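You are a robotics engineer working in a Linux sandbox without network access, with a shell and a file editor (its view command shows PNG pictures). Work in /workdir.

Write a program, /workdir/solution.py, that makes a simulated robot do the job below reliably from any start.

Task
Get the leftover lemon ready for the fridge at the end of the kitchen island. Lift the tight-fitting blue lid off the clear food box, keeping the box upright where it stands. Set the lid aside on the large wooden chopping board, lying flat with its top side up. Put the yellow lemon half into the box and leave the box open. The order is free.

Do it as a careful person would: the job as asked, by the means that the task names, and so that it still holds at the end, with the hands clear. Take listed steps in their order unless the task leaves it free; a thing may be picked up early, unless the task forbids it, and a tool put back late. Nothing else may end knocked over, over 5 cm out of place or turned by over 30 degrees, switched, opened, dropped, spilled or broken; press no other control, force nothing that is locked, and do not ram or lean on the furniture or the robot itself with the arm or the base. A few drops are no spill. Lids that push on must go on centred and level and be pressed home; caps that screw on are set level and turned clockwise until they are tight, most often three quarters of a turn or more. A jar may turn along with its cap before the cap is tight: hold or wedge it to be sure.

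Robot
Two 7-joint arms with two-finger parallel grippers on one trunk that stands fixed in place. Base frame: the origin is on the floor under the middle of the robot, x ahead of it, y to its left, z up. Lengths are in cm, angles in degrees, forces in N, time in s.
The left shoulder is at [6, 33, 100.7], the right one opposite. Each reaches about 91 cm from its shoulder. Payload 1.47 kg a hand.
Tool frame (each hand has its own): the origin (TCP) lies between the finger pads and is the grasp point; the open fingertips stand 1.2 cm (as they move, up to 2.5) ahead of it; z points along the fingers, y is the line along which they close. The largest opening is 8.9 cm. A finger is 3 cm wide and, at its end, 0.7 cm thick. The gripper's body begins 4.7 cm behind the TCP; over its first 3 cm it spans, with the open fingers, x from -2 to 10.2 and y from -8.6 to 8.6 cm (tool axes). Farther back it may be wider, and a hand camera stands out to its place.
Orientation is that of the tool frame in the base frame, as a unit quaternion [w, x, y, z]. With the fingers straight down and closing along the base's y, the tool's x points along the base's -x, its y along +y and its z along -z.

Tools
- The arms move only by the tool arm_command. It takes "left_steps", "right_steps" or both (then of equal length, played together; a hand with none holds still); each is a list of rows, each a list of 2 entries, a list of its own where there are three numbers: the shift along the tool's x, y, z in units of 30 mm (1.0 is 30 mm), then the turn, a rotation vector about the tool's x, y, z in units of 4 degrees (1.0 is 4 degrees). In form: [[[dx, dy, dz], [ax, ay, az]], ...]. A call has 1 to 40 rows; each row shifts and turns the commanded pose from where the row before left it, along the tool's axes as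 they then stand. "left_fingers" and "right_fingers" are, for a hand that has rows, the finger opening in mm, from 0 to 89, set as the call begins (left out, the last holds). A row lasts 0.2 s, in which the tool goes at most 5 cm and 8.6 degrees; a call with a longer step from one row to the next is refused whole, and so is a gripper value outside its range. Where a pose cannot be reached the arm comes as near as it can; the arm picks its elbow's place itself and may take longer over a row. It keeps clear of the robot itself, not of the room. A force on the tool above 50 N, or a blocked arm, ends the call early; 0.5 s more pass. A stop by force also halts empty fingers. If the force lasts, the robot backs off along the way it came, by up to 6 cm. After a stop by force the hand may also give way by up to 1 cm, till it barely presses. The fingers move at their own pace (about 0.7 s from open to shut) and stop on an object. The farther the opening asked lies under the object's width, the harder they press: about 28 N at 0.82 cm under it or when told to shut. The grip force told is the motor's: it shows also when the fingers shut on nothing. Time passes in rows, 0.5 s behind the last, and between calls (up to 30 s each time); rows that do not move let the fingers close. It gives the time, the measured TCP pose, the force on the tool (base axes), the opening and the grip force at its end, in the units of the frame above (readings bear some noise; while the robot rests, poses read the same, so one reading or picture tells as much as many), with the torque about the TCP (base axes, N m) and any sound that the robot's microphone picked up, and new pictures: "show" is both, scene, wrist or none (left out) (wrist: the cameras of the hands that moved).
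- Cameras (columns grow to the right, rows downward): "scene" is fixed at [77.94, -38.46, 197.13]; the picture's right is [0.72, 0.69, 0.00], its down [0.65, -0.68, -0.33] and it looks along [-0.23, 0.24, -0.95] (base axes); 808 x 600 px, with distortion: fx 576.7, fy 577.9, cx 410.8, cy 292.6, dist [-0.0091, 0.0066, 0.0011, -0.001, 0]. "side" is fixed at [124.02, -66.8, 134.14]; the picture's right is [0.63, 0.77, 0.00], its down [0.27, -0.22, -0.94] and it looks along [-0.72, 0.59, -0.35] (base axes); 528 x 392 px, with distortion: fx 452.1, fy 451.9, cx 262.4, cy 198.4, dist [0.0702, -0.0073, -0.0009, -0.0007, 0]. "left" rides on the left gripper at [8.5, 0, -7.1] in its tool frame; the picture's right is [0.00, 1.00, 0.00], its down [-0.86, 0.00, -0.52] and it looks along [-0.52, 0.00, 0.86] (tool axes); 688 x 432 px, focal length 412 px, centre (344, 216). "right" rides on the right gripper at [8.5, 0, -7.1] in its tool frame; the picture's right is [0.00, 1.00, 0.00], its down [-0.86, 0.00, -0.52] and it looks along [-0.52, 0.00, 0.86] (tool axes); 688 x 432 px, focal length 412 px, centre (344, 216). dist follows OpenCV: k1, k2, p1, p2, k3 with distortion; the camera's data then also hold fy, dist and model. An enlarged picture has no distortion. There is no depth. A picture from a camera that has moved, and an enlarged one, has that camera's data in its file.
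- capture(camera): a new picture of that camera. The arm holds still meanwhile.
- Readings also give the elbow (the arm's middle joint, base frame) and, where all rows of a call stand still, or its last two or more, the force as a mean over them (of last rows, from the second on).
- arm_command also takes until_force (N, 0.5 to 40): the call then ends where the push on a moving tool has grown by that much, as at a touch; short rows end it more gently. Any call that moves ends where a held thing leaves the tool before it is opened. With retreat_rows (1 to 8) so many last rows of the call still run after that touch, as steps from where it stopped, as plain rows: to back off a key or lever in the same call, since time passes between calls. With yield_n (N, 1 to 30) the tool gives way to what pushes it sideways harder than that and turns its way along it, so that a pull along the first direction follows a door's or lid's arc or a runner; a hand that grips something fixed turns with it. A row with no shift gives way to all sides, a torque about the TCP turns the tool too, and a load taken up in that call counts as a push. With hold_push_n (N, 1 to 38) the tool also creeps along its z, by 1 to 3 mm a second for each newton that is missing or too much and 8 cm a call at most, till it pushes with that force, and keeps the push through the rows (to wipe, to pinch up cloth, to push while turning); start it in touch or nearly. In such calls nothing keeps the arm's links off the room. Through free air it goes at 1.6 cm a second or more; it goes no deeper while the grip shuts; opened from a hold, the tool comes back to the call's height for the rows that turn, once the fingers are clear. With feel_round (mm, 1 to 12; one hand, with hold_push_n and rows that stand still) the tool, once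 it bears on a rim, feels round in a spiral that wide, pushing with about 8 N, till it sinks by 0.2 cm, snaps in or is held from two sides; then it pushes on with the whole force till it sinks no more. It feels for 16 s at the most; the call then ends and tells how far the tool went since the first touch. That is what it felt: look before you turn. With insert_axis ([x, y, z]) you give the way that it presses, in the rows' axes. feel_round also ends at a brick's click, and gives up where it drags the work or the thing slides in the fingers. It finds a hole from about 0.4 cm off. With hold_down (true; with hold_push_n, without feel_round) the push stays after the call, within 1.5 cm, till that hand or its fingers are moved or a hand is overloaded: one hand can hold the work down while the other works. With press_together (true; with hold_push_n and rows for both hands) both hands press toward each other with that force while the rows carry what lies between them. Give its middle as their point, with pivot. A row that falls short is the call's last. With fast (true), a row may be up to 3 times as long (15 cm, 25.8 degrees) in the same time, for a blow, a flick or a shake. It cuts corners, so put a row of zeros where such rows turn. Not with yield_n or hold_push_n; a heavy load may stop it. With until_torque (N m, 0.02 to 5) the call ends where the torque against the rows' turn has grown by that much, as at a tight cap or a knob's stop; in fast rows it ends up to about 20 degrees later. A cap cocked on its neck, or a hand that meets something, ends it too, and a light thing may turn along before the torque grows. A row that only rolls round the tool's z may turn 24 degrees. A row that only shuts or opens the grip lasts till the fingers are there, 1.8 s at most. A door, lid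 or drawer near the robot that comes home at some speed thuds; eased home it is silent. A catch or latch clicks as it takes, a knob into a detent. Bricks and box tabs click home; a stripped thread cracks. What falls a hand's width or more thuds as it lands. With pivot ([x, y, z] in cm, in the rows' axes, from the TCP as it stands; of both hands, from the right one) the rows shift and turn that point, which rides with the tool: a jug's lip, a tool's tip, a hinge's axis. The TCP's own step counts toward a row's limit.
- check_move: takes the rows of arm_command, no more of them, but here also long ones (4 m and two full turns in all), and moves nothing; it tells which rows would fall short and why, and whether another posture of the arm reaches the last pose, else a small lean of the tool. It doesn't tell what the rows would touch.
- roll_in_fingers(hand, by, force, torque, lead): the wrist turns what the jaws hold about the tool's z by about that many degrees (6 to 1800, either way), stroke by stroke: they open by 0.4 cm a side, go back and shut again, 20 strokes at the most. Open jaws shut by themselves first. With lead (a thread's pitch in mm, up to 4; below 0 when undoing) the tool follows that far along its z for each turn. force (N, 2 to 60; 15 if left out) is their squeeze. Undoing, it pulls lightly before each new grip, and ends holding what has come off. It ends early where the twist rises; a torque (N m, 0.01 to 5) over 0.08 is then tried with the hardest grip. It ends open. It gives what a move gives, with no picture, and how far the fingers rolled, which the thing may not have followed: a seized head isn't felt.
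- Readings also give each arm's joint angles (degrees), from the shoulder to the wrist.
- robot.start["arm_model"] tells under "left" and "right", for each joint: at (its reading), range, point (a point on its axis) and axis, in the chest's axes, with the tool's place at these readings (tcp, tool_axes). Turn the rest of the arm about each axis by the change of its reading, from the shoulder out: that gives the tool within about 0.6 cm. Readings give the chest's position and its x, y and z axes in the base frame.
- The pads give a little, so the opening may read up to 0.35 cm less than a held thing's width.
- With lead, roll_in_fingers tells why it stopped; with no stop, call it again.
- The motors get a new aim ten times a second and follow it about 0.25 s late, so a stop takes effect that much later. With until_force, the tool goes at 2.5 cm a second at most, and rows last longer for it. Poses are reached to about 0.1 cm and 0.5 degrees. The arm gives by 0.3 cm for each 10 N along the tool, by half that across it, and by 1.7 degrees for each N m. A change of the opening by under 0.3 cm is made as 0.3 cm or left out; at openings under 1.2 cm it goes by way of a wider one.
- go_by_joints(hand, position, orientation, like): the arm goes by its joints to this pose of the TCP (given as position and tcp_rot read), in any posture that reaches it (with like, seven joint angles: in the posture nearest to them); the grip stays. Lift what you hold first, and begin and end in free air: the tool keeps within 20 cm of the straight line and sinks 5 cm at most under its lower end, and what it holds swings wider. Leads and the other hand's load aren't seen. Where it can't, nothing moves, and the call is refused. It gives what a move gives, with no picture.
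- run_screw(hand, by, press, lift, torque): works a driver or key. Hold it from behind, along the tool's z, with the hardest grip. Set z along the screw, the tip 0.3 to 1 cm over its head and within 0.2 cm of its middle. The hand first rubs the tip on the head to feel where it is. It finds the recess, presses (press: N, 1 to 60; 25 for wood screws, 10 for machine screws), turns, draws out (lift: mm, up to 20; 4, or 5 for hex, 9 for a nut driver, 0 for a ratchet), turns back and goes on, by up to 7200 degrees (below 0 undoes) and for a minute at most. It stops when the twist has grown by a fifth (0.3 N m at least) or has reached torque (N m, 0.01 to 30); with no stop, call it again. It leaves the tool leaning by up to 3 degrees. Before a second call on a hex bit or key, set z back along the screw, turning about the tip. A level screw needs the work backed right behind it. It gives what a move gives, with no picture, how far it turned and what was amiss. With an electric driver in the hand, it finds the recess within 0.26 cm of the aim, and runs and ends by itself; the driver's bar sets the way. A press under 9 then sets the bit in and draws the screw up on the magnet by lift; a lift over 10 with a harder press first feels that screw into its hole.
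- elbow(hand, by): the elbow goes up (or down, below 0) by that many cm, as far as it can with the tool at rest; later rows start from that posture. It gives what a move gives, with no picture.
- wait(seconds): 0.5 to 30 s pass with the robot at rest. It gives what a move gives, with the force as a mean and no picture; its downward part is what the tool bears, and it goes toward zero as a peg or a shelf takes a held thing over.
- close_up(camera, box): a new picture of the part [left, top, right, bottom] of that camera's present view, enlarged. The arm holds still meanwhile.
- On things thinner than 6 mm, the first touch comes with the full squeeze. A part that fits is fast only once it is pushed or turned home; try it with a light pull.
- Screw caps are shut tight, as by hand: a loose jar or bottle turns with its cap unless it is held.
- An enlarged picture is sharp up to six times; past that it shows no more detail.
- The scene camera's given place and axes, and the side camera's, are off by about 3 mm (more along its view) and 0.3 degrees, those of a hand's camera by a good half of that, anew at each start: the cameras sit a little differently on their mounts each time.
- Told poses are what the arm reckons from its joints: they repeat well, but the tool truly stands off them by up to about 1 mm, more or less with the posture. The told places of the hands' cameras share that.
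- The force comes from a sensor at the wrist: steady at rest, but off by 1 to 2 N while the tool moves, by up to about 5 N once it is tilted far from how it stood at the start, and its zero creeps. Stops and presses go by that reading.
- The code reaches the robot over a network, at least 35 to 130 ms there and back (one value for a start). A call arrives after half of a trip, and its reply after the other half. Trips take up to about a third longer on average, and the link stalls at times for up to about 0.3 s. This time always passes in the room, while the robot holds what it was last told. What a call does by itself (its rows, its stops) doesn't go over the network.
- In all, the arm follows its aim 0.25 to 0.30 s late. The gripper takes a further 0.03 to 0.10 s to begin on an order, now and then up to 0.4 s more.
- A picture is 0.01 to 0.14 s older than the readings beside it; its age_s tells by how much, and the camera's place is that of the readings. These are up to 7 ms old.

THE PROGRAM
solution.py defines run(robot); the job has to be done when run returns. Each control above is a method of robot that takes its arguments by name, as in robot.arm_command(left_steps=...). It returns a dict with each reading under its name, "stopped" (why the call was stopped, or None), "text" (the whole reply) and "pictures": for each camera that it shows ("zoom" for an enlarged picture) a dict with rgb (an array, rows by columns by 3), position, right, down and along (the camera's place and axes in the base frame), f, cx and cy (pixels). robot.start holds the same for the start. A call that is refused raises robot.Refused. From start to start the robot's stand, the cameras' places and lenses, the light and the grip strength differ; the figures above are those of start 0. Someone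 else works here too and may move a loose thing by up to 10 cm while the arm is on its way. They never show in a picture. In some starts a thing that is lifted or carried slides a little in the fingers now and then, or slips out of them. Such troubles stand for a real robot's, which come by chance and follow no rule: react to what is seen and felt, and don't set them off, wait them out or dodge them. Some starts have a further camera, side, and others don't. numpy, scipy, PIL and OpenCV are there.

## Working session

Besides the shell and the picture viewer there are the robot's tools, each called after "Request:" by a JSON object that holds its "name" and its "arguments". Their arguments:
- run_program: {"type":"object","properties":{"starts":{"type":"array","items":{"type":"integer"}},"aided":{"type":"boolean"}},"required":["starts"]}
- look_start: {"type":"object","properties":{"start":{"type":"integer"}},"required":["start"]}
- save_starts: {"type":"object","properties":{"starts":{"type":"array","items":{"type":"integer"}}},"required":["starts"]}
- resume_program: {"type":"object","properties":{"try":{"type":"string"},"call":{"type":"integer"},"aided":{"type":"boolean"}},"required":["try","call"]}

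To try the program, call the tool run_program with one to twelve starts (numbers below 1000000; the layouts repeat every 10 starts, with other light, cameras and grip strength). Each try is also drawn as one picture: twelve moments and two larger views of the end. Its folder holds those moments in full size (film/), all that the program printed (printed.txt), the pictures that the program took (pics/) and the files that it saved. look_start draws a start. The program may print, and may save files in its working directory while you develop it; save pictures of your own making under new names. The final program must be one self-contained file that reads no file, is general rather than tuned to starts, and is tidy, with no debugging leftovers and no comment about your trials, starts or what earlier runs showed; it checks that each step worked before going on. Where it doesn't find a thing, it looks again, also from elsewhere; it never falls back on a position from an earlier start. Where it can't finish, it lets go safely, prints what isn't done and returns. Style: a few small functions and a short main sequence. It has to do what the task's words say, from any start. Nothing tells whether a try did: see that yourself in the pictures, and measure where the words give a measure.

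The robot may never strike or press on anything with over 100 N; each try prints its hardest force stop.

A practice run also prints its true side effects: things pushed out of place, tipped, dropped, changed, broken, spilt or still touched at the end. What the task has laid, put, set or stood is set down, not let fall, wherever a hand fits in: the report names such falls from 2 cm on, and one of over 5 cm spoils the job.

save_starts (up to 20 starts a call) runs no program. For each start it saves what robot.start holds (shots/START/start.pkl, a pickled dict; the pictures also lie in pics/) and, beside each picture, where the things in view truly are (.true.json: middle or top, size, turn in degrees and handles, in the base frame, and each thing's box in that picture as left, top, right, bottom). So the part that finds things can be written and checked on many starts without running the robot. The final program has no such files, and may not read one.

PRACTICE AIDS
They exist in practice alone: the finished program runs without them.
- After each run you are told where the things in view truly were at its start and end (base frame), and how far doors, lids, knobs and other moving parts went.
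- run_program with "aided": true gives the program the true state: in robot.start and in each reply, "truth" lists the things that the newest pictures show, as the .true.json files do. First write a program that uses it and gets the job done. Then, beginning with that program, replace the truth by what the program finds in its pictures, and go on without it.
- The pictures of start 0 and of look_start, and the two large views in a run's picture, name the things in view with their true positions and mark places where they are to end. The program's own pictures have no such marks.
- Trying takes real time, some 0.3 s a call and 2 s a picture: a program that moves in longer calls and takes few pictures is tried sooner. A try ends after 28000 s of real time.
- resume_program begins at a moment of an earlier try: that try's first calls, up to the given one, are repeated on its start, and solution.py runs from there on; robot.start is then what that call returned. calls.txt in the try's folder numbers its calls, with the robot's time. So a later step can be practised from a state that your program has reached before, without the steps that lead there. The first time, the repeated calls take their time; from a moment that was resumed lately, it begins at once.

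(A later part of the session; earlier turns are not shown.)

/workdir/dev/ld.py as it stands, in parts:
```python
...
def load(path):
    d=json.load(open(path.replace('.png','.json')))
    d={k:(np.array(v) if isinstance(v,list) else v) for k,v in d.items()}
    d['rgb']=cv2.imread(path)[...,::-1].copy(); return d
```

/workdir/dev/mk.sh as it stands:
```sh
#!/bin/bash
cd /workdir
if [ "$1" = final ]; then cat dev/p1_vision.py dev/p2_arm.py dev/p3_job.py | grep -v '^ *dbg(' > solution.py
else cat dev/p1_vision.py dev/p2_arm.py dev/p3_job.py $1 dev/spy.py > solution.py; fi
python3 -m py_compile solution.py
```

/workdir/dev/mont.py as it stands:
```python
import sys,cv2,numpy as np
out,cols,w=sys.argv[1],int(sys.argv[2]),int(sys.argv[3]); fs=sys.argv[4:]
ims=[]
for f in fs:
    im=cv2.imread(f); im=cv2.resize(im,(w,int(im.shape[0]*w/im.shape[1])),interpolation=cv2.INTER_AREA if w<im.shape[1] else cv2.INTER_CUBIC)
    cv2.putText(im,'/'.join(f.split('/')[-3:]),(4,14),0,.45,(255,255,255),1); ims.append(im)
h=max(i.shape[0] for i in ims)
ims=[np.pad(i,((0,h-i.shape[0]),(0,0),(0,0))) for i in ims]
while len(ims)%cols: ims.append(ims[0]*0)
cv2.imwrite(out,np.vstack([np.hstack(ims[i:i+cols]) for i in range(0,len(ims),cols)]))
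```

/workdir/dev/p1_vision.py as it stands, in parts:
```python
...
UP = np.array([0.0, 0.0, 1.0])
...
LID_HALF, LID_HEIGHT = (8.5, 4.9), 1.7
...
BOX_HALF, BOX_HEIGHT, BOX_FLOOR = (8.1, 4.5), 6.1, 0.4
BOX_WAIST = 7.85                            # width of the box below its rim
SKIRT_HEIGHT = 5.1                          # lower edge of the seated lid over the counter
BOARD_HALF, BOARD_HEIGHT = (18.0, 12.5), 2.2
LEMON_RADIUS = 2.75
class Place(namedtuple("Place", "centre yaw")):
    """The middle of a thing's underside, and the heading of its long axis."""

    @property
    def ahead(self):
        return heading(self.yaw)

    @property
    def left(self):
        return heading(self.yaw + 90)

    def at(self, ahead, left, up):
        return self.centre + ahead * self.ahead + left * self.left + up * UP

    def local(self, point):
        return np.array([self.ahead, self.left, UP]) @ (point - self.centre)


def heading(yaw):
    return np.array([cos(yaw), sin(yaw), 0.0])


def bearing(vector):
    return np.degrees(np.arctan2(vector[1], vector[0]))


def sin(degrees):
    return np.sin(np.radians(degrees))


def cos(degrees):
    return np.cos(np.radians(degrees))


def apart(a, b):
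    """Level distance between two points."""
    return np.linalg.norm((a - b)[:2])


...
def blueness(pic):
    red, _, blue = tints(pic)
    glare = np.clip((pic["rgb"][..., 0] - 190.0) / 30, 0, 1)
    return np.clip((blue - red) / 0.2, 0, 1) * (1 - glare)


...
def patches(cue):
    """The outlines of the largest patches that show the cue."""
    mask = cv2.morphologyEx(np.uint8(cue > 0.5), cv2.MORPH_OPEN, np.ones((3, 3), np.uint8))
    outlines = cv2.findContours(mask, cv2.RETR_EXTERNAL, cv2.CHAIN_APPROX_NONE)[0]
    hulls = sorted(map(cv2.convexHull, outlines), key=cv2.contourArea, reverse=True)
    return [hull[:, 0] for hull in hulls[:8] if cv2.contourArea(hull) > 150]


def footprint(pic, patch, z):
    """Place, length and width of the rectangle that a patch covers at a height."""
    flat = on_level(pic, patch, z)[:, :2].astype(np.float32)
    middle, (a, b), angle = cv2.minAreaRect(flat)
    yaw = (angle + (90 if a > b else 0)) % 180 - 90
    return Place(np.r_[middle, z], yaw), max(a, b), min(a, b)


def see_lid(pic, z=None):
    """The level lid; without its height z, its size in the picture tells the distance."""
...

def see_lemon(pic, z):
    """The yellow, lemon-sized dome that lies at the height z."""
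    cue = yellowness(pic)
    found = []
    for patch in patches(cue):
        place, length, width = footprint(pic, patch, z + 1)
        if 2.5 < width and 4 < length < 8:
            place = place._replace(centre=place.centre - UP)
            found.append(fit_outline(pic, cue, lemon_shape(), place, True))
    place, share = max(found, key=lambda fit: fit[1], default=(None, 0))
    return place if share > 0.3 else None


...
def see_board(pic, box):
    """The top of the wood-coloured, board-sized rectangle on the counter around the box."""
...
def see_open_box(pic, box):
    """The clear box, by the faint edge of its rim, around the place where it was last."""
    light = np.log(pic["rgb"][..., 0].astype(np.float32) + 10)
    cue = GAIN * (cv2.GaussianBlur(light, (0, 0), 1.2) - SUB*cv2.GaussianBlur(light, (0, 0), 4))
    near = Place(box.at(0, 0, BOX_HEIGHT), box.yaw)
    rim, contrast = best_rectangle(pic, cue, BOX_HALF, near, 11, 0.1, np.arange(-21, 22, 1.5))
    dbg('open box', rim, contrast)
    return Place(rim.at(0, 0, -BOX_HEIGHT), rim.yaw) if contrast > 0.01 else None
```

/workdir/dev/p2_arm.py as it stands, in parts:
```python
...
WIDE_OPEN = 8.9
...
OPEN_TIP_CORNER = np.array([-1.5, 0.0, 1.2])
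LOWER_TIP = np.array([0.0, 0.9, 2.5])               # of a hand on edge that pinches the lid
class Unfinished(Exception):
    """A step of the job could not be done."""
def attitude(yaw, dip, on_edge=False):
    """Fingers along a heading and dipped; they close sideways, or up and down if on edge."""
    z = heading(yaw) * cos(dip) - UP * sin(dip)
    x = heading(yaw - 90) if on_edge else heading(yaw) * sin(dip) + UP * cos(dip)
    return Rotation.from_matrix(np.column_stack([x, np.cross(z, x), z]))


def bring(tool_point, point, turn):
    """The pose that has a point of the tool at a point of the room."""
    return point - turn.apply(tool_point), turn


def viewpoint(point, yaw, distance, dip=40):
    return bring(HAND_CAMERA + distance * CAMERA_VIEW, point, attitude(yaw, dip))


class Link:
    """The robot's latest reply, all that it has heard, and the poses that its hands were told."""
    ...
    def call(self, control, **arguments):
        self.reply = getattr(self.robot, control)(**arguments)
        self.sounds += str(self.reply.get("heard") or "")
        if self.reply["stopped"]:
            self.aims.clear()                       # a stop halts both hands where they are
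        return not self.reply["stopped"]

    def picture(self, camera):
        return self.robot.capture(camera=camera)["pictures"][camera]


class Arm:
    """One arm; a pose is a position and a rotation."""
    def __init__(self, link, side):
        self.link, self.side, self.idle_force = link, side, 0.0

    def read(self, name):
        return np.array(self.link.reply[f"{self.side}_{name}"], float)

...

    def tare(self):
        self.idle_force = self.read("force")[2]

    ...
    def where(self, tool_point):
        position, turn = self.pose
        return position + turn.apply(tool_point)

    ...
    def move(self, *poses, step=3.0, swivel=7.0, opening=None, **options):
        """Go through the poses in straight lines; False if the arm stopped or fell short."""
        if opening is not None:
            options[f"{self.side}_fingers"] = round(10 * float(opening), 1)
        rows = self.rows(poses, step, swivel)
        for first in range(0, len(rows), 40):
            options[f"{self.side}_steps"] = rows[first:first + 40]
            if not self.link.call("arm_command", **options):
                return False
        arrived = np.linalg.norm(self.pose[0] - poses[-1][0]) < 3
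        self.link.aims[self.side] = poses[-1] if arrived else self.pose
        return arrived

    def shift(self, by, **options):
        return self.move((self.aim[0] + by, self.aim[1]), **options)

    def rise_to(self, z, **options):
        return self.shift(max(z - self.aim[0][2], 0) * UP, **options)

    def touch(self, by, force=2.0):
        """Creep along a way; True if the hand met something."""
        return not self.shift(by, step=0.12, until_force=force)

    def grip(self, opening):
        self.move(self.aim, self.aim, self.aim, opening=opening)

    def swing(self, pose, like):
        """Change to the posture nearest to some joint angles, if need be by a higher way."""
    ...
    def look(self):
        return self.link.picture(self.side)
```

```bash
cd /workdir; python3 - <<'E'
s=open('dev/p1_vision.py').read()
s=s.replace("cue = GAIN * (cv2.GaussianBlur(light, (0, 0), 1.2) - SUB*cv2","cue = 45 * (cv2.GaussianBlur(light, (0, 0), 1.2) - cv2").replace("rim.yaw) if contrast > 0.01","rim.yaw) if contrast > 0.62")
s=s.replace('''        return np.array([self.ahead, self.left, UP]) @ (point - self.centre)
''','''        return np.array([self.ahead, self.left, UP]) @ (point - self.centre)

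    def beyond(self, half, point):
        """How far a point lies outside a rectangle around this place; negative inside."""
        return np.max(np.abs(self.local(point)[:2]) - half)

    def on_level(self, z):
        return Place(np.r_[self.centre[:2], z], self.yaw)
''')
open('dev/p1_vision.py','w').write(s)
s=open('dev/p2_arm.py').read()
s=s.replace('''        if self.reply["stopped"]:
            self.aims.clear()                       # a stop halts both hands where they are
        return not self.reply["stopped"]
''','''        halted = self.reply["stopped"] or "out of reach" in self.reply["text"]
        if halted:
            self.aims.clear()                       # both hands now aim at where they are
        return not halted
''')
s=s.replace('''        arrived = np.linalg.norm(self.pose[0] - poses[-1][0]) < 3
        self.link.aims[self.side] = poses[-1] if arrived else self.pose
        return arrived
''','''        self.link.aims[self.side] = poses[-1]
        return True
''')
s=s.replace('''        self.link, self.side, self.idle_force = link, side, 0.0
''','''        self.link, self.side = link, side
        self.opening, self.idle_force = WIDE_OPEN, 0.0
''')
s=s.replace('''    def tare(self):''','''    @property
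    def holding(self):
        return self.read("finger_gap") > self.opening + 0.17

    def tare(self):''')
s=s.replace('''        if opening is not None:
''','''        if opening is not None:
            self.opening = opening = min(opening, WIDE_OPEN)
''')
open('dev/p2_arm.py','w').write(s)
E
cat > dev/p3_job.py <<'E'


# ----------------------------------------------------------------------------- the box

HOLD_POSTURE = [40, 0, 5, 130, -90, 50, 110]        # elbow and wrist up, clear of the counter
PINCH_POSTURE = [14, 20, 0, 110, 80, 70, -35]
HOLD_DIP, PINCH_DIP, LAY_DIP, SCOOP_DIP = 22, 10, 25, 50
PINCH_SPOT = -1.5                                   # along the lid, toward the holding hand


class Job:
    """The two arms, and where the things were last seen."""

    def __init__(self, robot):
        self.link = Link(robot)
        self.left, self.right = Arm(self.link, "left"), Arm(self.link, "right")
        self.box = self.lid = self.board = self.lemon = None

    @property
    def counter(self):
        return self.box.centre[2]


def views(arm, poses):
    """Pictures to search: the scene, the hand's view from each pose, and the scene again."""
    yield arm.link.picture("scene")
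    for pose in poses:
        arm.move(pose, opening=WIDE_OPEN)
        yield arm.look()
    yield arm.link.picture("scene")


def find(name, see, pictures):
    for pic in pictures:
        place = see(pic)
        if place:
            return place
    raise Unfinished(f"the {name} is nowhere to be seen")


def box_under(lid):
    return lid and Place(lid.at(0, 0, -SKIRT_HEIGHT), lid.yaw)


def find_closed_box(job):
    level = job.counter if job.box else job.left.pose[0][2] - 28
    poses = [viewpoint(np.array([60, y, level]), 0, 36) for y in (25, 5)]
    job.box = box_under(find("closed box", see_lid, views(job.left, poses)))


def survey(job):
    """Find the box and the board, and bring both hands near the box."""
    find_closed_box(job)
    poses = [viewpoint(job.box.at(0, side, 0), 0, 48) for side in (-25, -45)]
    job.board = find("board", lambda pic: see_board(pic, job.box), views(job.right, poses))
    job.right.swing(beside(job.box, 12, 18), PINCH_POSTURE)
    job.left.swing(viewpoint(job.box.at(0, 0, BOX_HEIGHT), job.box.yaw, 27), HOLD_POSTURE)


def aim_at_box(job, skirt_z=None):
    """Look at the closed box from above till it is seen twice in the same place."""
    for _ in range(6):
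        job.left.move(viewpoint(job.box.at(0, 0, BOX_HEIGHT), job.box.yaw, 27), opening=WIDE_OPEN)
        before, seen = job.box, box_under(see_lid(job.left.look(), skirt_z))
        dbg('box', seen)
        if not seen:
            find_closed_box(job)
            continue
        job.box = seen
        if apart(seen.centre, before.centre) < 1.5:
            return
    raise Unfinished("the box can't be made out from close by")


def feel_counter(job):
    """Take the counter's height from a touch in front of the box."""
    aim_at_box(job)
    arm, box = job.left, job.box
    arm.move(bring(OPEN_TIP_CORNER, box.at(-11.5, 0, 8), attitude(box.yaw, 40)))
    if arm.shift(-7 * UP, until_force=4) and arm.touch(-2 * UP):
        job.box = box.on_level(arm.where(OPEN_TIP_CORNER)[2])
    job.board = job.board.on_level(job.counter + BOARD_HEIGHT)
    dbg('counter', job.counter)
    arm.rise_to(job.counter + 11)


def hold_box(job):
    """Grip the box below its lid with the left hand."""
    arm = job.left
    for _ in range(4):
        aim_at_box(job, job.counter + SKIRT_HEIGHT)
        box, turn = job.box, attitude(job.box.yaw, HOLD_DIP)
        arm.move((box.at(-12.5, 0, 10), turn), step=2)
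        way = [(box.at(ahead, 0, up), turn) for ahead, up in ((-12, 3.2), (-10.5, 2.5), (-5.7, 2.5))]
        if arm.move(*way, until_force=5):
            arm.tare()
            arm.grip(0)
            if abs(arm.read("finger_gap") - BOX_WAIST) < 0.35:
                job.box = Place(box.at(0, box.local(arm.pose[0])[1], 0), box.yaw)
                return
        release_box(job)
    raise Unfinished("the box can't be gripped")


def release_box(job):
    arm = job.left
    arm.move(arm.pose, step=0.3)
    arm.grip(WIDE_OPEN)
    arm.shift(-7 * job.box.ahead + 0.2 * UP, step=1.5)
    arm.rise_to(job.counter + 15)


# ----------------------------------------------------------------------------- the lid

def beside(place, distance, height, dip=PINCH_DIP):
    """The right hand on edge, its lower fingertip that far from the right side of a lid there."""
    tip = place.at(PINCH_SPOT, -LID_HALF[1] - distance, height)
    return bring(LOWER_TIP, tip, attitude(place.yaw + 90, dip, on_edge=True))


def pinch_lid(job, depth):
    """Feel for the box's wall, then pinch the lid's edge, reaching that deep under its skirt."""
    arm, box = job.right, job.box
    overhang = max(-box.local(job.lid.centre)[1] - 0.4, 0) if job.lid else 0
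    raised = 0.8 if job.lid else 0                  # a loose lid may lie on top of the rim
    arm.move(beside(box, 4 + overhang, 12), opening=2.7 + 2 * raised)
    arm.move(beside(box, 4 + overhang, 6), beside(box, 1.5 + overhang, SKIRT_HEIGHT - 0.1 + raised),
             step=2)
    arm.tare()
    if arm.shift((2 + overhang) * box.left, until_force=3):
        arm.touch(1.6 * box.left)
    dbg('wall', box.local(arm.where(LOWER_TIP)), arm.where(LOWER_TIP))
    arm.shift((depth - overhang - SKIRT_OVERHANG) * box.left, step=0.15)
    arm.grip(0)
    dbg('pinch', arm.where(LOWER_TIP))


def pull_lid(job):
    """Draw the lid up and press the box down, a little at a time; True once the lid is clear."""
    holder, puller = job.left, job.right
    for _ in range(30):
        pull = -puller.upward_force
        lifted = puller.where(LOWER_TIP)[2] - job.counter - SKIRT_HEIGHT
        loose = "pop" in job.link.sounds or lifted > 1
        if not puller.holding or pull > (6 if loose else 38):
            break
        if lifted > 2.4:
            return True
        if not loose and holder.upward_force < pull + 2:
            holder.shift(-0.2 * UP)
        else:
            puller.shift((1.7 if lifted > 1.1 else 0.5 if loose else 0.15) * UP, step=0.6)
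    return False


def take_lid_off(job):
    """Lift the lid off the held box; pinch less deep if the rim comes along, deeper if it slips."""
    arm, depth = job.right, 0.4
    for _ in range(4):
        pinch_lid(job, depth)
        seat = arm.pose
        if pull_lid(job) or not arm.holding:
            return
        depth -= 0.1
        arm.move(seat, step=0.2)
        arm.grip(2.7)
        arm.shift(-4 * job.box.left, step=1)
    raise Unfinished("the lid doesn't come off")


def lay_lid_down(job):
    """Carry the lid low to the board, and tip it till its far side stands there."""
    arm, target = job.right, Place(job.board.centre, job.box.yaw)
    way = [beside(target, -0.8, 5, PINCH_DIP + 4)]
    if job.box.beyond(LID_HALF, arm.where(LOWER_TIP)) < 8:
        way = [beside(job.box, 10, 8.2), beside(job.box, 16, BOARD_HEIGHT + 5, PINCH_DIP + 4)] + way
    if (arm.move(*way, step=2.5, swivel=3) and arm.holding
            and arm.move(beside(target, -0.8, 4.6, LAY_DIP), step=0.6, swivel=3)):
        arm.touch(-2.2 * UP, force=1.2)


def let_go_of_lid(job):
    arm = job.right
    arm.grip(arm.read("finger_gap") + 0.7)
    arm.shift(-3 * job.box.left + 0.3 * UP, step=0.4)
    arm.rise_to(job.counter + 16)


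def find_lid(job):
    """Look for the lid where it left the hand and along its way; then look from right above."""
    arm = job.right

    def above(point):
        return viewpoint(np.r_[point[:2], job.counter + 3], job.box.yaw + 55, 38, dip=50)

    spots = [arm.where(LOWER_TIP) + 8 * job.box.left]
    spots += list(np.linspace(job.box.centre, job.board.centre, 3))
    job.lid = find("lid", see_lid, views(arm, map(above, spots)))
    arm.move(above(job.lid.centre), opening=WIDE_OPEN)
    pic = arm.look()
    job.lid = see_lid(pic) or job.lid
    job.board = see_board(pic, job.box) or job.board
    dbg('lid', job.lid, see_lid(pic) is not None)


def drag_lid(job, to):
    """Slide the loose lid to a point, under two fingertips that press on its top."""
    arm, lid = job.right, job.lid.on_level(job.counter)
    arm.move(bring(OPEN_TIP_CORNER, lid.at(0, 0, 9), attitude(lid.yaw + 90, 75)), opening=WIDE_OPEN)
    if not arm.shift(-7.5 * UP, step=0.25, until_force=2):
        arm.shift((to - lid.centre) * [1, 1, 0], step=0.2, hold_push_n=5)
    arm.rise_to(job.counter + 16, step=1.5)


def scoop_lid(job):
    """Slide a fingertip under the skirt of the lid on the counter, pinch it and lift it."""
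    arm, lid = job.right, job.lid.on_level(job.counter)
    arm.move(beside(lid, 0, 12, SCOOP_DIP), beside(lid, 0, 6, SCOOP_DIP), opening=4.2)
    if arm.shift(-3.5 * UP, until_force=3):
        arm.touch(-2 * UP)
    arm.shift(0.12 * UP)
    arm.shift(2.6 * lid.left, step=0.25, until_force=4)
    arm.grip(3.2)
    arm.shift(0.4 * UP, step=0.1, opening=2.6)
    arm.shift(1 * UP, step=0.2, opening=0)
    arm.move(beside(lid, -1, 5, 35), beside(lid, 0, BOARD_HEIGHT + 5, PINCH_DIP + 4), step=0.6, swivel=4)


def move_lid(job):
    """Get the lid from the box onto the board, from wherever it may slip to on the way."""
    survey(job)
    feel_counter(job)
    hold_box(job)
    pick_up = take_lid_off
    for _ in range(8):
        if pick_up:
            pick_up(job)
            if job.right.holding:
                lay_lid_down(job)
            let_go_of_lid(job)
        find_lid(job)
        off_board = job.board.beyond(BOARD_HALF, job.lid.centre)
        if off_board < -LID_HALF[1] - 1:
            return release_box(job)
        if job.box.beyond(BOX_HALF, job.lid.centre) < 0:
            pick_up = take_lid_off
        elif off_board > LID_HALF[1] + 4.5:
            pick_up = scoop_lid
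        else:
            pick_up = None
            drag_lid(job, job.board.centre if off_board < -0.5 else job.box.at(0, -12, 0))
    raise Unfinished("the lid keeps slipping away")


# --------------------------------------------------------------------------- the lemon

LEMON_GRIP = 12                                     # holds it well and doesn't crush it
LEMON_STIFFNESS = 21                                # N for each cm that the fingers squeeze
LEFT_SHOULDER = np.array([6.0, 33.0, 100.7])


def lemon_attitude(job):
    """Heading and dip for the left hand: leaning out for reach, and square to a nearby box."""
    along, across = np.abs(job.box.local(job.lemon.centre)[:2]) - BOX_HALF
    if max(along, across) < 8:
        return job.box.yaw - (0 if along > max(across, 0) else 90), 90
    lean = 2 * (apart(job.lemon.centre, LEFT_SHOULDER) - 64)
    return bearing(job.lemon.centre - LEFT_SHOULDER), 90 - np.clip(lean, 0, 42)


def around_lemon(job, height):
    yaw, dip = lemon_attitude(job)
    tips = np.array([-1.2 * cos(dip), 0.0, 2.3])
    return bring(tips, job.lemon.at(0, 0, height), attitude(yaw, dip))


def find_lemon(job):
    spots = [job.box.at(*spot, 0) for spot in ((12, 28), (0, 12), (25, 12), (0, 45), (25, 45))]
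    poses = [viewpoint(spot, 0, 36) for spot in spots]
    job.lemon = find("lemon", lambda pic: see_lemon(pic, job.counter), views(job.left, poses))
    dbg('found lemon', job.lemon)


def lemon_stays(job, tolerance):
    """Look at the lemon from the hand; True if it still lies where it was thought to."""
    seen = see_lemon(job.left.look(), job.counter)
    dbg('lemon', seen)
    stays = seen and apart(seen.centre, job.lemon.centre) < tolerance
    job.lemon = seen or job.lemon
    if not seen:
        job.left.rise_to(job.counter + 12)
        find_lemon(job)
    return stays


def squeeze_lemon(arm):
    """Close in small steps till the fingers meet the lemon, then grip it with a measured force."""
    for opening in np.arange(5.9, 2.2, -0.31):
        arm.grip(opening)
        force = arm.read("grip_force")
        if force > 3:
            arm.grip(opening + 0.31)
            arm.grip(opening - (LEMON_GRIP - force) / LEMON_STIFFNESS)
            dbg('squeeze', arm.read("grip_force"), arm.read("finger_gap") - arm.opening)
            return


def grip_lemon(job):
    """Lower the open fingers around the lemon down to the counter, and close them on it."""
    arm = job.left
    for _ in range(8):
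        arm.rise_to(job.counter + 10, opening=7.2)
        arm.move(around_lemon(job, 10), around_lemon(job, 7.5))
        if not lemon_stays(job, 1.0):
            continue
        if arm.move(around_lemon(job, 6.5), around_lemon(job, 0.8), until_force=3) and lemon_stays(job, 0.6):
            arm.move(around_lemon(job, 0.8), step=0.2)
            arm.touch(-2 * UP)
            arm.shift(0.45 * UP, step=0.2)
            return squeeze_lemon(arm)


def look_into_box(job):
    """Look at the open box from above, follow it if it has moved, and give the picture."""
    job.left.rise_to(job.counter + 12, step=1.5)
    for _ in range(2):
        job.left.move(viewpoint(job.box.at(0, 6, BOX_HEIGHT), job.box.yaw - 90, 26, dip=60), step=2)
        pic = job.left.look()
        seen = see_open_box(pic, job.box)
        if seen and apart(seen.centre, job.box.centre) < 0.8:
            break
        job.box = seen or job.box
    return pic


def lower_into_box(job):
    """Carry the gripped lemon over the rim and down to the floor; else back to where it lay."""
    arm = job.left
    (grip_point, grip_turn), grip_view = arm.pose, arm.look()
    dip = max(lemon_attitude(job)[1], 78)
    sag = LEMON_RADIUS * sin(dip - lemon_attitude(job)[1])
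    depth = BOX_HEIGHT + 1 - BOX_FLOOR
    lifted = grip_point + (BOX_HEIGHT + 1.5 + sag) * UP, grip_turn
    arm.move(lifted, step=1.5)
    for _ in range(3):
        lemon = see_lemon({**grip_view, "rgb": arm.look()["rgb"]}, job.counter) or job.lemon
        held = grip_turn.inv().apply(lemon.centre - grip_point)
        dbg('held', held, lemon is job.lemon)
        hover = bring(held, job.box.at(0, 0, BOX_HEIGHT + 1 + sag), attitude(job.box.yaw - 90, dip))
        if arm.holding and arm.move(hover, step=2):
            if arm.shift((0.9 - depth) * UP, step=0.4, until_force=2):
                arm.touch(-1.8 * UP, force=1.5)
        dbg('short', depth - hover[0][2] + arm.pose[0][2])
        if not arm.holding or hover[0][2] - arm.pose[0][2] > depth - 1.2:
            return
        look_into_box(job)
    arm.move(lifted, step=2)
    arm.touch(grip_point - lifted[0])


def lemon_in_box(job):
    lemon = see_lemon(look_into_box(job), job.counter + BOX_FLOOR)
    dbg('in box', lemon)
    return lemon and job.box.beyond(BOX_HALF, lemon.centre) < -1.5


def move_lemon(job):
    """Get the lemon into the open box, from wherever it may move or slip to."""
    look_into_box(job)
    for _ in range(8):
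        find_lemon(job)
        grip_lemon(job)
        if job.left.holding:
            lower_into_box(job)
        job.left.grip(job.left.read("finger_gap") + 1.2)
        if lemon_in_box(job):
            return
    raise Unfinished("the lemon won't go into the box")


def run(robot):
    job = Job(robot)
    try:
        move_lid(job)
        move_lemon(job)
        print("Done.")
    except (Unfinished, robot.Refused) as trouble:
        print("Not done:", trouble)
E
sed -i 's/^BOARD_HALF, BOARD_HEIGHT/SKIRT_OVERHANG = 1.07                       # from the box'"'"'s wall to the lid'"'"'s edge\nBOARD_HALF, BOARD_HEIGHT/' dev/p1_vision.py
cat > dev/x2.py <<'E'

_lay = lay_lid_down; _n=[0]
def lay_lid_down(job):
    """test: open the fingers part way"""
    _n[0]+=1
    if _n[0]>1: return _lay(job)
    v=DROPS[min(DROPS,key=lambda k:apart(np.array(k),job.box.centre[:2]))]
    arm=job.right
    P=lambda v: beside(job.box, v-0.4, np.interp(v,[10,16],[8.2,7.2]), np.interp(v,[10,16],[10,14]))
    arm.move(P(v),step=2.5); arm.grip(2.6); arm.move(P(v+2.5)); arm.grip(0); dbg('DROP',v)
def move_lemon(job): pass
DROPS={(56.8,-0.9):0.7,(56.9,10.4):2.5,(57.7,6.3):4,(58.3,12.7):6,(61,10.9):8,(59.9,12.2):11,(57.6,3.1):14,(52.6,2.4):18,(61.8,8.4):21.5,(56.3,5.6):25}
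E
dev/mk.sh dev/x2.py
```

```text
(no output)
```

Request:
{"name": "run_program", "arguments": {"starts": [0,1,2,3,4,5,6,7,8,9], "aided": true}}

```text
start 0: the program ran to its end; ended at 117 s after 74 calls; force stops 0; side effects: none; picture: runs/022_start0/film.png
truly, at the start (base frame, cm): food box middle [56.8, -0.9, 94.3], turned 177.0 degrees; lid middle [56.8, -0.9, 97.2], turned 177.0 degrees; wooden board middle [55.9, -36.9, 92.3], turned 177.0 degrees; lemon half middle [73.2, 26.3, 92.7], turned 87.0 degrees
truly, at the end (base frame, cm): food box middle [57.0, -1.0, 94.3], turned 177.0 degrees; lid middle [55.9, -36.8, 95.3], turned 177.0 degrees; wooden board middle [55.9, -36.9, 92.3], turned 177.0 degrees; lemon half middle [73.2, 26.3, 92.7], turned 87.0 degrees
Done.

start 1: the program ran to its end; ended at 256 s after 143 calls; force stops 0; side effects: food box is still touched; food box/cap doesn't lie flat; picture: runs/022_start1/film.png
truly, at the start (base frame, cm): food box middle [56.9, 10.4, 94.7], turned -177.0 degrees; lid middle [56.9, 10.4, 97.7], turned -177.0 degrees; wooden board middle [60.1, -25.5, 92.8], turned -177.0 degrees; lemon half middle [70.2, 39.2, 93.2], turned 93.0 degrees
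truly, at the end (base frame, cm): food box middle [57.1, 10.7, 94.8], turned -176.0 degrees; lid middle [59.9, 3.6, 95.6], turned -167.0 degrees; wooden board middle [60.1, -25.5, 92.8], turned -177.0 degrees; lemon half middle [70.2, 39.2, 93.2], turned 93.0 degrees; orange half middle [88.8, 30.3, 93.6], turned 93.0 degrees
Not done: the lid keeps slipping away

start 2: the program ran to its end; ended at 65 s after 47 calls; force stops 0; side effects: food box is still touched; picture: runs/022_start2/film.png
truly, at the start (base frame, cm): food box middle [57.7, 6.3, 94.4], turned -178.0 degrees; lid middle [57.7, 6.3, 97.3], turned -178.0 degrees; wooden board middle [60.0, -29.6, 92.5], turned -178.0 degrees; lemon half middle [71.7, 34.8, 92.8], turned 92.0 degrees
truly, at the end (base frame, cm): food box middle [57.9, 6.3, 94.4], turned -178.0 degrees; lid middle [58.1, -4.9, 96.2], turned -153.0 degrees; wooden board middle [60.0, -29.6, 92.5], turned -178.0 degrees; lemon half middle [71.7, 34.8, 92.8], turned 92.0 degrees; orange half middle [90.1, 25.5, 93.2], turned 92.0 degrees
Not done: the lid is nowhere to be seen

start 3: the program ran to its end; ended at 253 s after 146 calls; force stops 0; side effects: food box is still touched; food box/cap doesn't lie flat; picture: runs/022_start3/film.png
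truly, at the start (base frame, cm): food box middle [58.3, 12.7, 94.6], turned -176.0 degrees; lid middle [58.3, 12.7, 97.5], turned -176.0 degrees; wooden board middle [61.8, -23.1, 92.7], turned -176.0 degrees; lemon half middle [71.3, 41.7, 93.0], turned 94.0 degrees
truly, at the end (base frame, cm): food box middle [58.5, 12.9, 94.6], turned -176.0 degrees; lid middle [61.7, 5.7, 95.4], turned -166.0 degrees; wooden board middle [61.8, -23.1, 92.7], turned -176.0 degrees; lemon half middle [71.3, 41.7, 93.0], turned 94.0 degrees; orange half middle [89.9, 33.0, 93.4], turned 94.0 degrees
Not done: the lid keeps slipping away

start 4: the program ran to its end; ended at 127 s after 76 calls; force stops 0; side effects: none; picture: runs/022_start4/film.png
truly, at the start (base frame, cm): food box middle [61.0, 10.9, 94.8], turned -175.0 degrees; lid middle [61.0, 10.9, 97.7], turned -175.0 degrees; wooden board middle [65.3, -24.8, 92.9], turned -175.0 degrees; lemon half middle [73.5, 40.2, 93.3], turned 95.0 degrees
truly, at the end (base frame, cm): food box middle [61.3, 11.2, 94.8], turned -174.0 degrees; lid middle [65.0, -26.5, 95.8], turned -175.0 degrees; wooden board middle [65.3, -24.8, 92.9], turned -175.0 degrees; lemon half middle [73.5, 40.2, 93.3], turned 95.0 degrees
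truly, parts that move: island towel cabinet top drawer slides from 0 (shut) to 408 (open) mm: 51.1 at the start, 51.1 to 51.1 on the way, 51.1 at the end
Done.

start 5: the program ran to its end; ended at 107 s after 62 calls; force stops 0; side effects: none; picture: runs/022_start5/film.png
truly, at the start (base frame, cm): food box middle [59.9, 12.2, 93.6], turned -176.0 degrees; lid middle [59.9, 12.2, 96.6], turned -176.0 degrees; wooden board middle [63.7, -23.6, 91.7], turned -176.0 degrees; lemon half middle [72.7, 41.3, 92.1], turned 94.0 degrees
truly, at the end (base frame, cm): food box middle [60.1, 11.9, 93.7], turned -175.0 degrees; lid middle [63.6, -25.0, 94.7], turned -178.0 degrees; wooden board middle [63.7, -23.6, 91.7], turned -176.0 degrees; lemon half middle [72.7, 41.3, 92.1], turned 94.0 degrees
Done.

start 6: the program ran to its end; ended at 104 s after 62 calls; force stops 0; side effects: none; picture: runs/022_start6/film.png
truly, at the start (base frame, cm): food box middle [57.6, 3.1, 95.1], turned 177.0 degrees; lid middle [57.6, 3.1, 98.0], turned 177.0 degrees; wooden board middle [56.9, -32.9, 93.2], turned 177.0 degrees; lemon half middle [73.9, 30.4, 93.5], turned 87.0 degrees
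truly, at the end (base frame, cm): food box middle [57.8, 3.0, 95.1], turned 178.0 degrees; lid middle [55.8, -34.2, 96.1], turned 176.0 degrees; wooden board middle [56.9, -32.9, 93.2], turned 177.0 degrees; lemon half middle [73.9, 30.4, 93.5], turned 87.0 degrees
Done.

start 7: the program ran to its end; ended at 126 s after 70 calls; force stops 0; side effects: none; picture: runs/022_start7/film.png
truly, at the start (base frame, cm): food box middle [52.6, 2.4, 94.4], turned 177.0 degrees; lid middle [52.6, 2.4, 97.3], turned 177.0 degrees; wooden board middle [51.5, -33.6, 92.5], turned 177.0 degrees; lemon half middle [69.3, 29.4, 92.8], turned 87.0 degrees
truly, at the end (base frame, cm): food box middle [52.9, 2.3, 94.4], turned 177.0 degrees; lid middle [51.7, -33.3, 95.4], turned 176.0 degrees; wooden board middle [51.5, -33.6, 92.5], turned 177.0 degrees; lemon half middle [69.3, 29.4, 92.8], turned 87.0 degrees
truly, parts that move: island towel cabinet top drawer slides from 0 (shut) to 408 (open) mm: 58.4 at the start, 58.4 to 58.4 on the way, 58.4 at the end
Done.

start 8: the program ran to its end; ended at 126 s after 71 calls; force stops 0; side effects: none; picture: runs/022_start8/film.png
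truly, at the start (base frame, cm): food box middle [61.8, 8.4, 94.0], turned -179.0 degrees; lid middle [61.8, 8.4, 96.9], turned -179.0 degrees; wooden board middle [63.2, -27.5, 92.1], turned -179.0 degrees; lemon half middle [76.4, 36.6, 92.4], turned 91.0 degrees
truly, at the end (base frame, cm): food box middle [61.9, 8.4, 94.0], turned -179.0 degrees; lid middle [63.3, -28.4, 95.0], turned -179.0 degrees; wooden board middle [63.2, -27.5, 92.1], turned -179.0 degrees; lemon half middle [76.4, 36.6, 92.4], turned 91.0 degrees
Done.

start 9: the program ran to its end; ended at 154 s after 80 calls; force stops 0; side effects: none; picture: runs/022_start9/film.png
truly, at the start (base frame, cm): food box middle [56.3, 5.6, 93.6], turned -177.0 degrees; lid middle [56.3, 5.6, 96.5], turned -177.0 degrees; wooden board middle [59.1, -30.3, 91.7], turned -177.0 degrees; lemon half middle [69.9, 34.3, 92.0], turned 93.0 degrees
truly, at the end (base frame, cm): food box middle [56.6, 5.8, 93.6], turned -177.0 degrees; lid middle [59.7, -30.8, 94.6], turned -175.0 degrees; wooden board middle [59.1, -30.3, 91.7], turned -177.0 degrees; lemon half middle [69.9, 34.3, 92.0], turned 93.0 degrees
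Done.
```

```bash
cd /workdir; cat > dev/lidlog.py <<'E'
import sys,re,glob
for d in sorted(glob.glob(f'runs/{sys.argv[1]}_*')):
    o=d[9:]+':'; n=0
    for l in open(d+'/log.txt'):
        if l.startswith('        lid'): lid=re.sub(r'[\[\]()]','',l.strip()[4:])
        if l.startswith('.. DROP'): o+=' '+l[3:].strip()
        if l.startswith('.. lid') and n<int(sys.argv[2]): n+=1; o+='\n    true '+lid+' seen '+' '.join('%.1f'%float(x) for x in re.findall(r'-?\d+\.?\d*',l))+' '+l.split()[-1][:1]
    print(o,'\n    end',lid,l.strip()[:50])
E
python3 dev/lidlog.py 022 2; python3 dev/mont.py /tmp/m.png 3 430 $(ls runs/022_start1/pics/*right.png | sed -n 2p) $(ls runs/022_start2/pics/*right.png | sed -n 2p) $(ls runs/022_start3/pics/*right.png | sed -n 2p);  sed -n '/^#45 /,/^#58 /p' runs/022_start6/log.txt | sed 's/cmd //; s/^  */    /; s/ M\[[^]]*\]//; s/(L z[^)]*)//' | cut -c1-110
```

```text
start0: DROP 0.7
    true 56.9 -2.3 97.8 178.0 11 seen 57.0 -2.4 97.2 -2.3 T
    true 57.0 -1.3 97.8 177.0 9 seen 57.0 -1.4 97.2 -2.8 T 
    end 55.9 -36.8 95.3 177.0 0 >> Done.
start1: DROP 2.5
    true 58.9 3.6 95.8 -171.0 45 seen 63.0 6.3 80.9 7.8 F
    true 59.2 3.2 95.6 -169.0 43 seen 59.7 4.1 89.4 11.7 T 
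    end 59.9 3.6 95.6 -167.0 42 >> Not done: the lid keeps slipping away
start2: DROP 4 
    end 58.1 -4.9 96.2 -153.0 90 >> Not done: the lid is nowhere to be seen
start3: DROP 6
    true 60.5 5.1 95.4 -169.0 41 seen 60.0 6.1 89.2 10.8 T
    true 60.9 5.1 95.4 -168.0 41 seen 60.4 6.0 89.2 11.8 T 
    end 61.7 5.7 95.4 -166.0 40 >> Not done: the lid keeps slipping away
start4: DROP 8
    true 64.8 2.5 93.6 -174.0 0 seen 64.9 2.5 92.8 5.8 T
    true 65.0 -26.5 95.8 -175.0 0 seen 65.2 -26.6 94.8 4.8 T 
    end 65.0 -26.5 95.8 -175.0 0 >> Done.
start5: DROP 11
    true 61.7 0.6 92.5 -153.0 0 seen 61.7 0.4 91.4 26.8 T
    true 63.6 -25.0 94.7 -178.0 0 seen 63.5 -25.2 93.5 2.3 T 
    end 63.6 -25.0 94.7 -178.0 0 >> Done.
start6: DROP 14
    true 57.1 -8.9 93.9 -157.0 0 seen 57.1 -8.8 93.2 23.8 T
    true 55.8 -34.2 96.1 176.0 0 seen 55.9 -34.1 95.1 -3.3 T 
    end 55.8 -34.2 96.1 176.0 0 >> Done.
start7: DROP 18
    true 51.4 -16.2 93.2 177.0 0 seen 51.4 -16.4 92.1 -3.1 T
    true 52.1 -9.7 93.2 175.0 0 seen 52.1 -10.0 92.2 -4.4 T 
    end 51.7 -33.3 95.4 176.0 0 >> Done.
start8: DROP 21.5
    true 60.0 -11.3 93.3 178.0 12 seen 60.0 -11.4 91.7 -1.8 T
    true 61.6 -4.4 92.8 178.0 0 seen 61.6 -4.5 92.0 -1.5 T 
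    end 63.3 -28.4 95.0 -179.0 0 >> Done.
start9: DROP 25
    true 56.9 -15.3 93.5 -177.0 26 seen 56.8 -15.0 88.0 2.6 T
    true 57.1 -11.7 92.4 -177.0 0 seen 57.3 -11.8 91.5 3.3 T 
    end 59.7 -30.8 94.6 -175.0 0 >> Done.
#45 t73.4 until_force=4 | R [57.17 -12.4 95.75] F[0.3 -0.6 -0.6] g4.16/0.4 
    lid ([56.7 -7.9 93.9] -156.0 0)
#46 t74.8 right_fingers=32.0 | R [57.17 -12.41 95.75] F[0.3 -1.2 -0.8] g3.15/0.4 
    lid ([56.5 -7.6 94.0] -157.0 2)
#47 t76.7 right_fingers=26.0 | R [57.15 -12.44 96.19] F[0.5 -0.3 -0.7] g2.55/0.6 
    lid ([56.2 -7.5 94.3] -160.0 8)
#48 t78.5 right_fingers=0.0 | R [57.22 -12.45 97.17] F[0.8 -2.2 -0.3] g2.07/27.6 
    lid ([56.0 -7.4 94.7] -158.0 17)
#49 t81.4  | R [58.64 -15.95 100.74] F[0.8 -0.5 -1.1] g2.05/27.9 
    lid ([57.2 -10.5 101.7] -157.0 19)
#50 t84.0  | R [54.61 -39.8 100.75] F[1.7 -0.5 -0.7] g2.05/27.5 
    lid ([55.7 -34.3 101.7] 177.0 19)
#51 t85.4  | R [54.65 -39.52 100.72] F[1.3 -1.2 -1.3] g2.05/28.5 
    lid ([55.8 -33.9 100.6] 176.0 8)
#52 t89.9 until_force=1.2 | R [54.67 -39.42 98.6] F[1.3 -0.3 -0.8] g2.05/27.7 
    lid ([55.8 -33.8 98.5] 176.0 8)
#53 t91.3 right_fingers=27.5 | R [54.67 -39.43 98.6] F[1.3 -0.5 -0.5] g2.71/0.0 
    lid ([55.8 -33.7 96.6] 176.0 11)
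#54 t93.6  | R [54.52 -42.44 98.92] F[1.4 -0.6 -0.6] g2.71/0.1 
    lid ([55.8 -34.2 96.1] 176.0 0)
#55 t95.0  | R [54.54 -42.46 108.1] F[1.5 -0.4 -0.9] g2.71/0.0 
#56 t-1.0 capture camera=scene
#57 t98.0 right_fingers=89.0 | R [50.61 -40.72 121.89] F[1.2 -0.1 0.3] g8.88/0.0 
#58 t-1.0 capture camera=right
```

View /tmp/m.png

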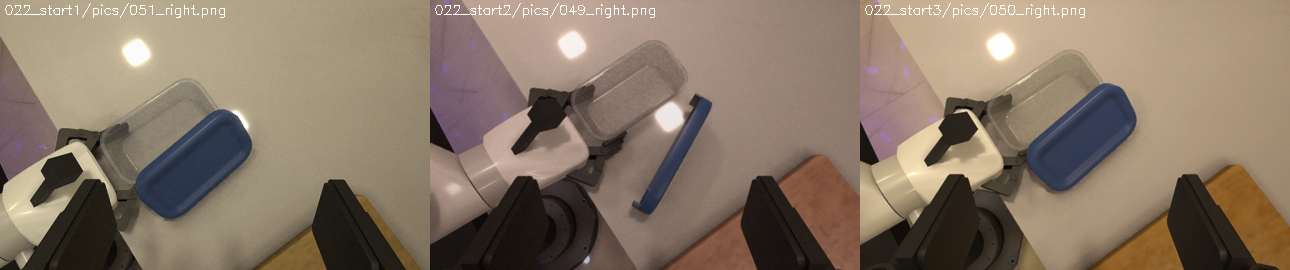

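```bash
cd /workdir; sed -n '/DROP/,$p' runs/022_start0/log.txt | sed -n '8,48p' | sed 's/cmd //; s/^  */    /; s/ M\[[^]]*\]//; s/(L z[^)]*)//; s/; the comm.*//' | grep -v 'capture\|board\|food' | cut -c1-120
```

```text
    lid ([56.9 -2.3 97.8] 178.0 11)
.. lid Place(centre=array([56.96, -2.35, 97.16]), yaw=-2.292989871126341) True
#42 t62.1 right_fingers=43.0 | R [54.71 -13.09 104.68] F[0.2 -1.8 -0.1] g4.33/0.1 
    lid ([56.9 -2.3 97.8] 177.0 11)
#43 t63.9  | R [54.75 -10.54 98.39] F[0.4 -1.9 0.1] g4.33/0.0 
#44 t65.7 until_force=3 | R [54.99 -7.52 98.45] F[0.4 -2.0 0.2] g4.33/0.2 
    lid ([56.9 -1.9 97.8] 177.0 10)
#45 t67.8 until_force=2.0 | R [54.99 -6.92 98.44] F[0.6 -2.4 0.1] g4.33/0.0  STOP row 8 (right hand): touch
    lid ([57.0 -1.6 97.8] 177.0 10)
.. wall [-1.46 -3.74  5.84] [55.1  -4.61 97.12]
#46 t70.8  | R [54.93 -8.66 98.45] F[0.6 -1.7 -0.1] g4.33/0.0 
#47 t72.4 right_fingers=0.0 | R [54.93 -8.66 98.46] F[0.6 -1.8 -0.1] g0.0/22.1 
    lid ([57.0 -1.3 97.8] 177.0 9)
.. pinch [55.04 -6.35 97.14]
#48 t73.8 right_fingers=7.0 | R [54.93 -8.65 98.46] F[0.5 -1.7 0.0] g0.8/0.1 
#49 t76.0  | R [54.76 -11.75 98.79] F[0.3 -2.2 0.1] g0.8/0.0 
#50 t77.2  | R [54.73 -11.66 107.3] F[0.6 -1.6 0.2] g0.8/0.0 
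#52 t80.5 right_fingers=89.0 | R [52.11 -7.7 121.06] F[0.2 -0.8 0.1] g8.88/0.1 
.. lid Place(centre=array([57.  , -1.43, 97.18]), yaw=-2.760379833114528) True
#54 t84.0 right_fingers=43.0 | R [54.64 -12.25 104.68] F[0.3 -1.8 0.2] g4.33/0.0 
#55 t85.8  | R [54.78 -9.74 98.41] F[0.3 -1.9 -0.2] g4.33/0.2 
#56 t87.2 until_force=3 | R [54.93 -7.64 98.4] F[0.5 -1.7 0.1] g4.33/0.0 
#57 t89.7 until_force=2.0 | R [54.97 -6.86 98.4] F[0.0 -2.4 0.3] g4.33/0.1  STOP row 10 (right hand): touch
.. wall [-1.47 -3.68  5.8 ] [55.09 -4.56 97.08]
#58 t91.2  | R [54.88 -7.63 98.38] F[0.5 -1.8 0.4] g4.33/0.0 
#59 t92.8 right_fingers=0.0 | R [54.92 -7.68 98.35] F[0.1 -4.2 0.3] g1.72/28.2 
    lid ([57.0 -0.9 97.7] 178.0 3)
.. pinch [55.04 -5.38 97.02]
```

```bash
cd /workdir; python3 - <<'E'
s=open('dev/p1_vision.py').read()
s=s.replace('''def see_lemon(pic, z):''','''def see_tilted_lid(pic, z):
    """Roughly where the lid is, however it lies: a blue patch of its length."""
    for patch in patches(blueness(pic)):
        place, length, _ = footprint(pic, patch, z)
        if abs(length - 2 * LID_HALF[0]) < 3:
            return place
    return None


def see_lemon(pic, z):''')
open('dev/p1_vision.py','w').write(s)
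s=open('dev/p3_job.py').read()
s=s.replace("HOLD_DIP, PINCH_DIP, LAY_DIP, SCOOP_DIP = 22, 10, 25, 50","HOLD_DIP, PINCH_DIP, SCOOP_DIP = 22, 10, 50")
s=s.replace('''        return self.box.centre[2]
''','''        return self.box.centre[2]

    @property
    def popped(self):
        return "pop" in self.link.sounds

    @property
    def box_covered(self):
        return not self.lid or self.box.beyond(BOX_HALF, self.lid.centre) < 0
''')
a=s.index('def pinch_lid'); b=s.index('def pull_lid')
s=s[:a]+'''def pinch_lid(job, depth):
    """Pinch the edge of the lid on the box, that deep under its skirt where the rim is near."""
    arm, lid = job.right, (job.lid or job.box).on_level(job.counter)
    slack = 0.6 if job.popped else 0                # a loose lid may lie on top of the rim
    arm.move(beside(lid, 4, 12), opening=2.7 + 2.5 * slack)
    arm.move(beside(lid, 4, 6.5), beside(lid, 1.5, SKIRT_HEIGHT - 0.1 + slack), step=2)
    arm.tare()
    free = arm.shift(2.1 * lid.left, until_force=3)
    if job.box.local(lid.centre)[1] > -0.5:
        if free:
            arm.touch(1.6 * lid.left)
        dbg('wall', job.box.local(arm.where(LOWER_TIP)), arm.where(LOWER_TIP))
        arm.shift((depth - SKIRT_OVERHANG - slack / 3) * lid.left, step=0.15)
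    arm.grip(0)
    dbg('pinch', arm.where(LOWER_TIP))


'''+s[b:]
s=s.replace('''loose = "pop" in job.link.sounds or''','''loose = job.popped or''')
a=s.index('def take_lid_off'); b=s.index('# --------------------------------------------------------------------------- the lemon')
s=s[:a]+'''def take_lid_off(job):
    """Lift the lid off the held box; pinch less deep if the rim comes along, deeper if it slips."""
    arm, depth = job.right, 0.4
    for _ in range(5):
        pinch_lid(job, depth)
        seat = arm.pose
        if pull_lid(job) or (job.popped and not arm.holding):
            return
        depth += -0.1 if arm.holding else 0.07
        if arm.holding:
            arm.move(seat, step=0.2)
            arm.grip(2.7)
        arm.shift(-4 * job.box.left, step=1)
    raise Unfinished("the lid doesn't come off")


def lay_lid_down(job, carry_dip, lay_dip, *via):
    """Carry the lid low to the board, lower it till its far side stands there, and let go."""
    arm, middle = job.right, Place(job.board.centre, job.box.yaw)
    if arm.holding and arm.move(*via, beside(middle, -0.8, 5, carry_dip), step=2.5, swivel=3):
        arm.move(beside(middle, -0.8, 4.2, lay_dip), step=0.6, swivel=3)
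    if arm.holding:
        arm.touch((middle.centre[2] + 1 - arm.where(LOWER_TIP)[2]) * UP, force=1.2)
    if arm.holding:
        arm.grip(arm.read("finger_gap") + 0.7)
    arm.shift(-3 * middle.left + 0.3 * UP, step=0.4)
    arm.rise_to(job.counter + 16)


def find_lid(job):
    """Look for the lid along its way, then from right above; True if it lies flat."""
    arm = job.right

    def above(point):
        return viewpoint(np.r_[point[:2], job.counter + 3], job.box.yaw + 55, 38, dip=50)

    def roughly(pic):
        return see_tilted_lid(pic, job.counter + 4)

    way = np.linspace(job.board.centre, job.box.centre, 3)
    job.lid = find("lid", roughly, views(arm, map(above, way)))
    arm.move(above(job.lid.centre), opening=WIDE_OPEN)
    pic = arm.look()
    level = see_lid(pic)
    flat = level and level.centre[2] > job.counter - 0.3
    job.lid = level if flat else roughly(pic) or job.lid
    job.board = see_board(pic, job.box) or job.board
    dbg('lid', job.lid, flat)
    return flat


def drag_lid(job, to):
    """Slide the loose lid to a point under two fingertips; topple it if it stands on its edge."""
    arm, lid = job.right, job.lid.on_level(job.counter)
    arm.move(bring(OPEN_TIP_CORNER, lid.at(0, 0, 13), attitude(lid.yaw + 90, 75)))
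    if not arm.shift(-11.5 * UP, step=0.25, until_force=2):
        if arm.where(OPEN_TIP_CORNER)[2] > job.counter + 8.5:
            to = lid.at(0, 4, 0)
        arm.shift((to - lid.centre) * [1, 1, 0], step=0.2, hold_push_n=5)
    arm.rise_to(job.counter + 16, step=1.5)


def scoop_lid(job):
    """Slide a fingertip under the skirt of the lid on the counter, pinch it and lift it."""
    arm, lid = job.right, job.lid.on_level(job.counter)
    arm.move(beside(lid, 0, 12, SCOOP_DIP), beside(lid, 0, 6, SCOOP_DIP), opening=4.2)
    if arm.shift(-3.5 * UP, until_force=3):
        arm.touch(-2 * UP)
    arm.shift(0.12 * UP)
    arm.shift(2.6 * lid.left, step=0.25, until_force=4)
    for opening, rise in ((3.2, 0), (2.6, 0.4), (0, 1)):
        arm.shift(rise * UP, step=0.15, opening=opening)
    arm.move(beside(lid, -0.5, BOARD_HEIGHT + 5, SCOOP_DIP - 8), step=0.6)


def move_lid(job):
    """Get the lid from the box onto the board, from wherever it may slip to on the way."""
    survey(job)
    feel_counter(job)
    hold_box(job)
    flat, off_board = True, np.inf
    for _ in range(9):
        if job.box_covered:
            take_lid_off(job)
            lay_lid_down(job, PINCH_DIP + 4, PINCH_DIP + 15, beside(job.box, 10, 8.2),
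                         beside(job.box, 16, BOARD_HEIGHT + 5, PINCH_DIP + 4))
        elif flat and off_board > LID_HALF[1] + 4.5:
            scoop_lid(job)
            lay_lid_down(job, SCOOP_DIP - 8, SCOOP_DIP - 8)
        else:
            drag_lid(job, job.board.centre if off_board < -0.5 else job.box.at(0, -12, 0))
        flat = find_lid(job)
        off_board = job.board.beyond(BOARD_HALF, job.lid.centre)
        if flat and off_board < -LID_HALF[0]:
            return release_box(job)
    raise Unfinished("the lid keeps slipping away")


'''+s[b:]
open('dev/p3_job.py','w').write(s)
s=open('dev/x2.py').read()
s=s.replace('def lay_lid_down(job):','def lay_lid_down(job,*a):').replace('return _lay(job)','return _lay(job,*a)').replace("dbg('DROP',v)","dbg('DROP',v); _lay(job,*a)")
s=s.replace("(61,10.9):8,(59.9,12.2):11,(57.6,3.1):14,(52.6,2.4):18,(61.8,8.4):21.5,(56.3,5.6):25","(61,10.9):0,(59.9,12.2):1.5,(57.6,3.1):5,(52.6,2.4):27,(61.8,8.4):3.2,(56.3,5.6):29")
open('dev/x2.py','w').write(s)
import json,glob,collections
c=collections.Counter()
for f in glob.glob('shots/*/pics/000_scene.true.json'):
    for t in json.load(open(f))['things']: c[t['name'],t.get('tilt'),str(t.get('size'))]+=1
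print(c)
E
dev/mk.sh dev/x2.py
```

```text
Counter({('food box', 0, '[16.2, 9.0, 6.1]'): 40, ('lid', 0, '[17.0, 9.8, 1.7]'): 40, ('wooden board', 0, '[36.0, 25.0, 2.2]'): 40, ('lemon half', 0, '[5.8, 5.5, 2.9]'): 40})
```

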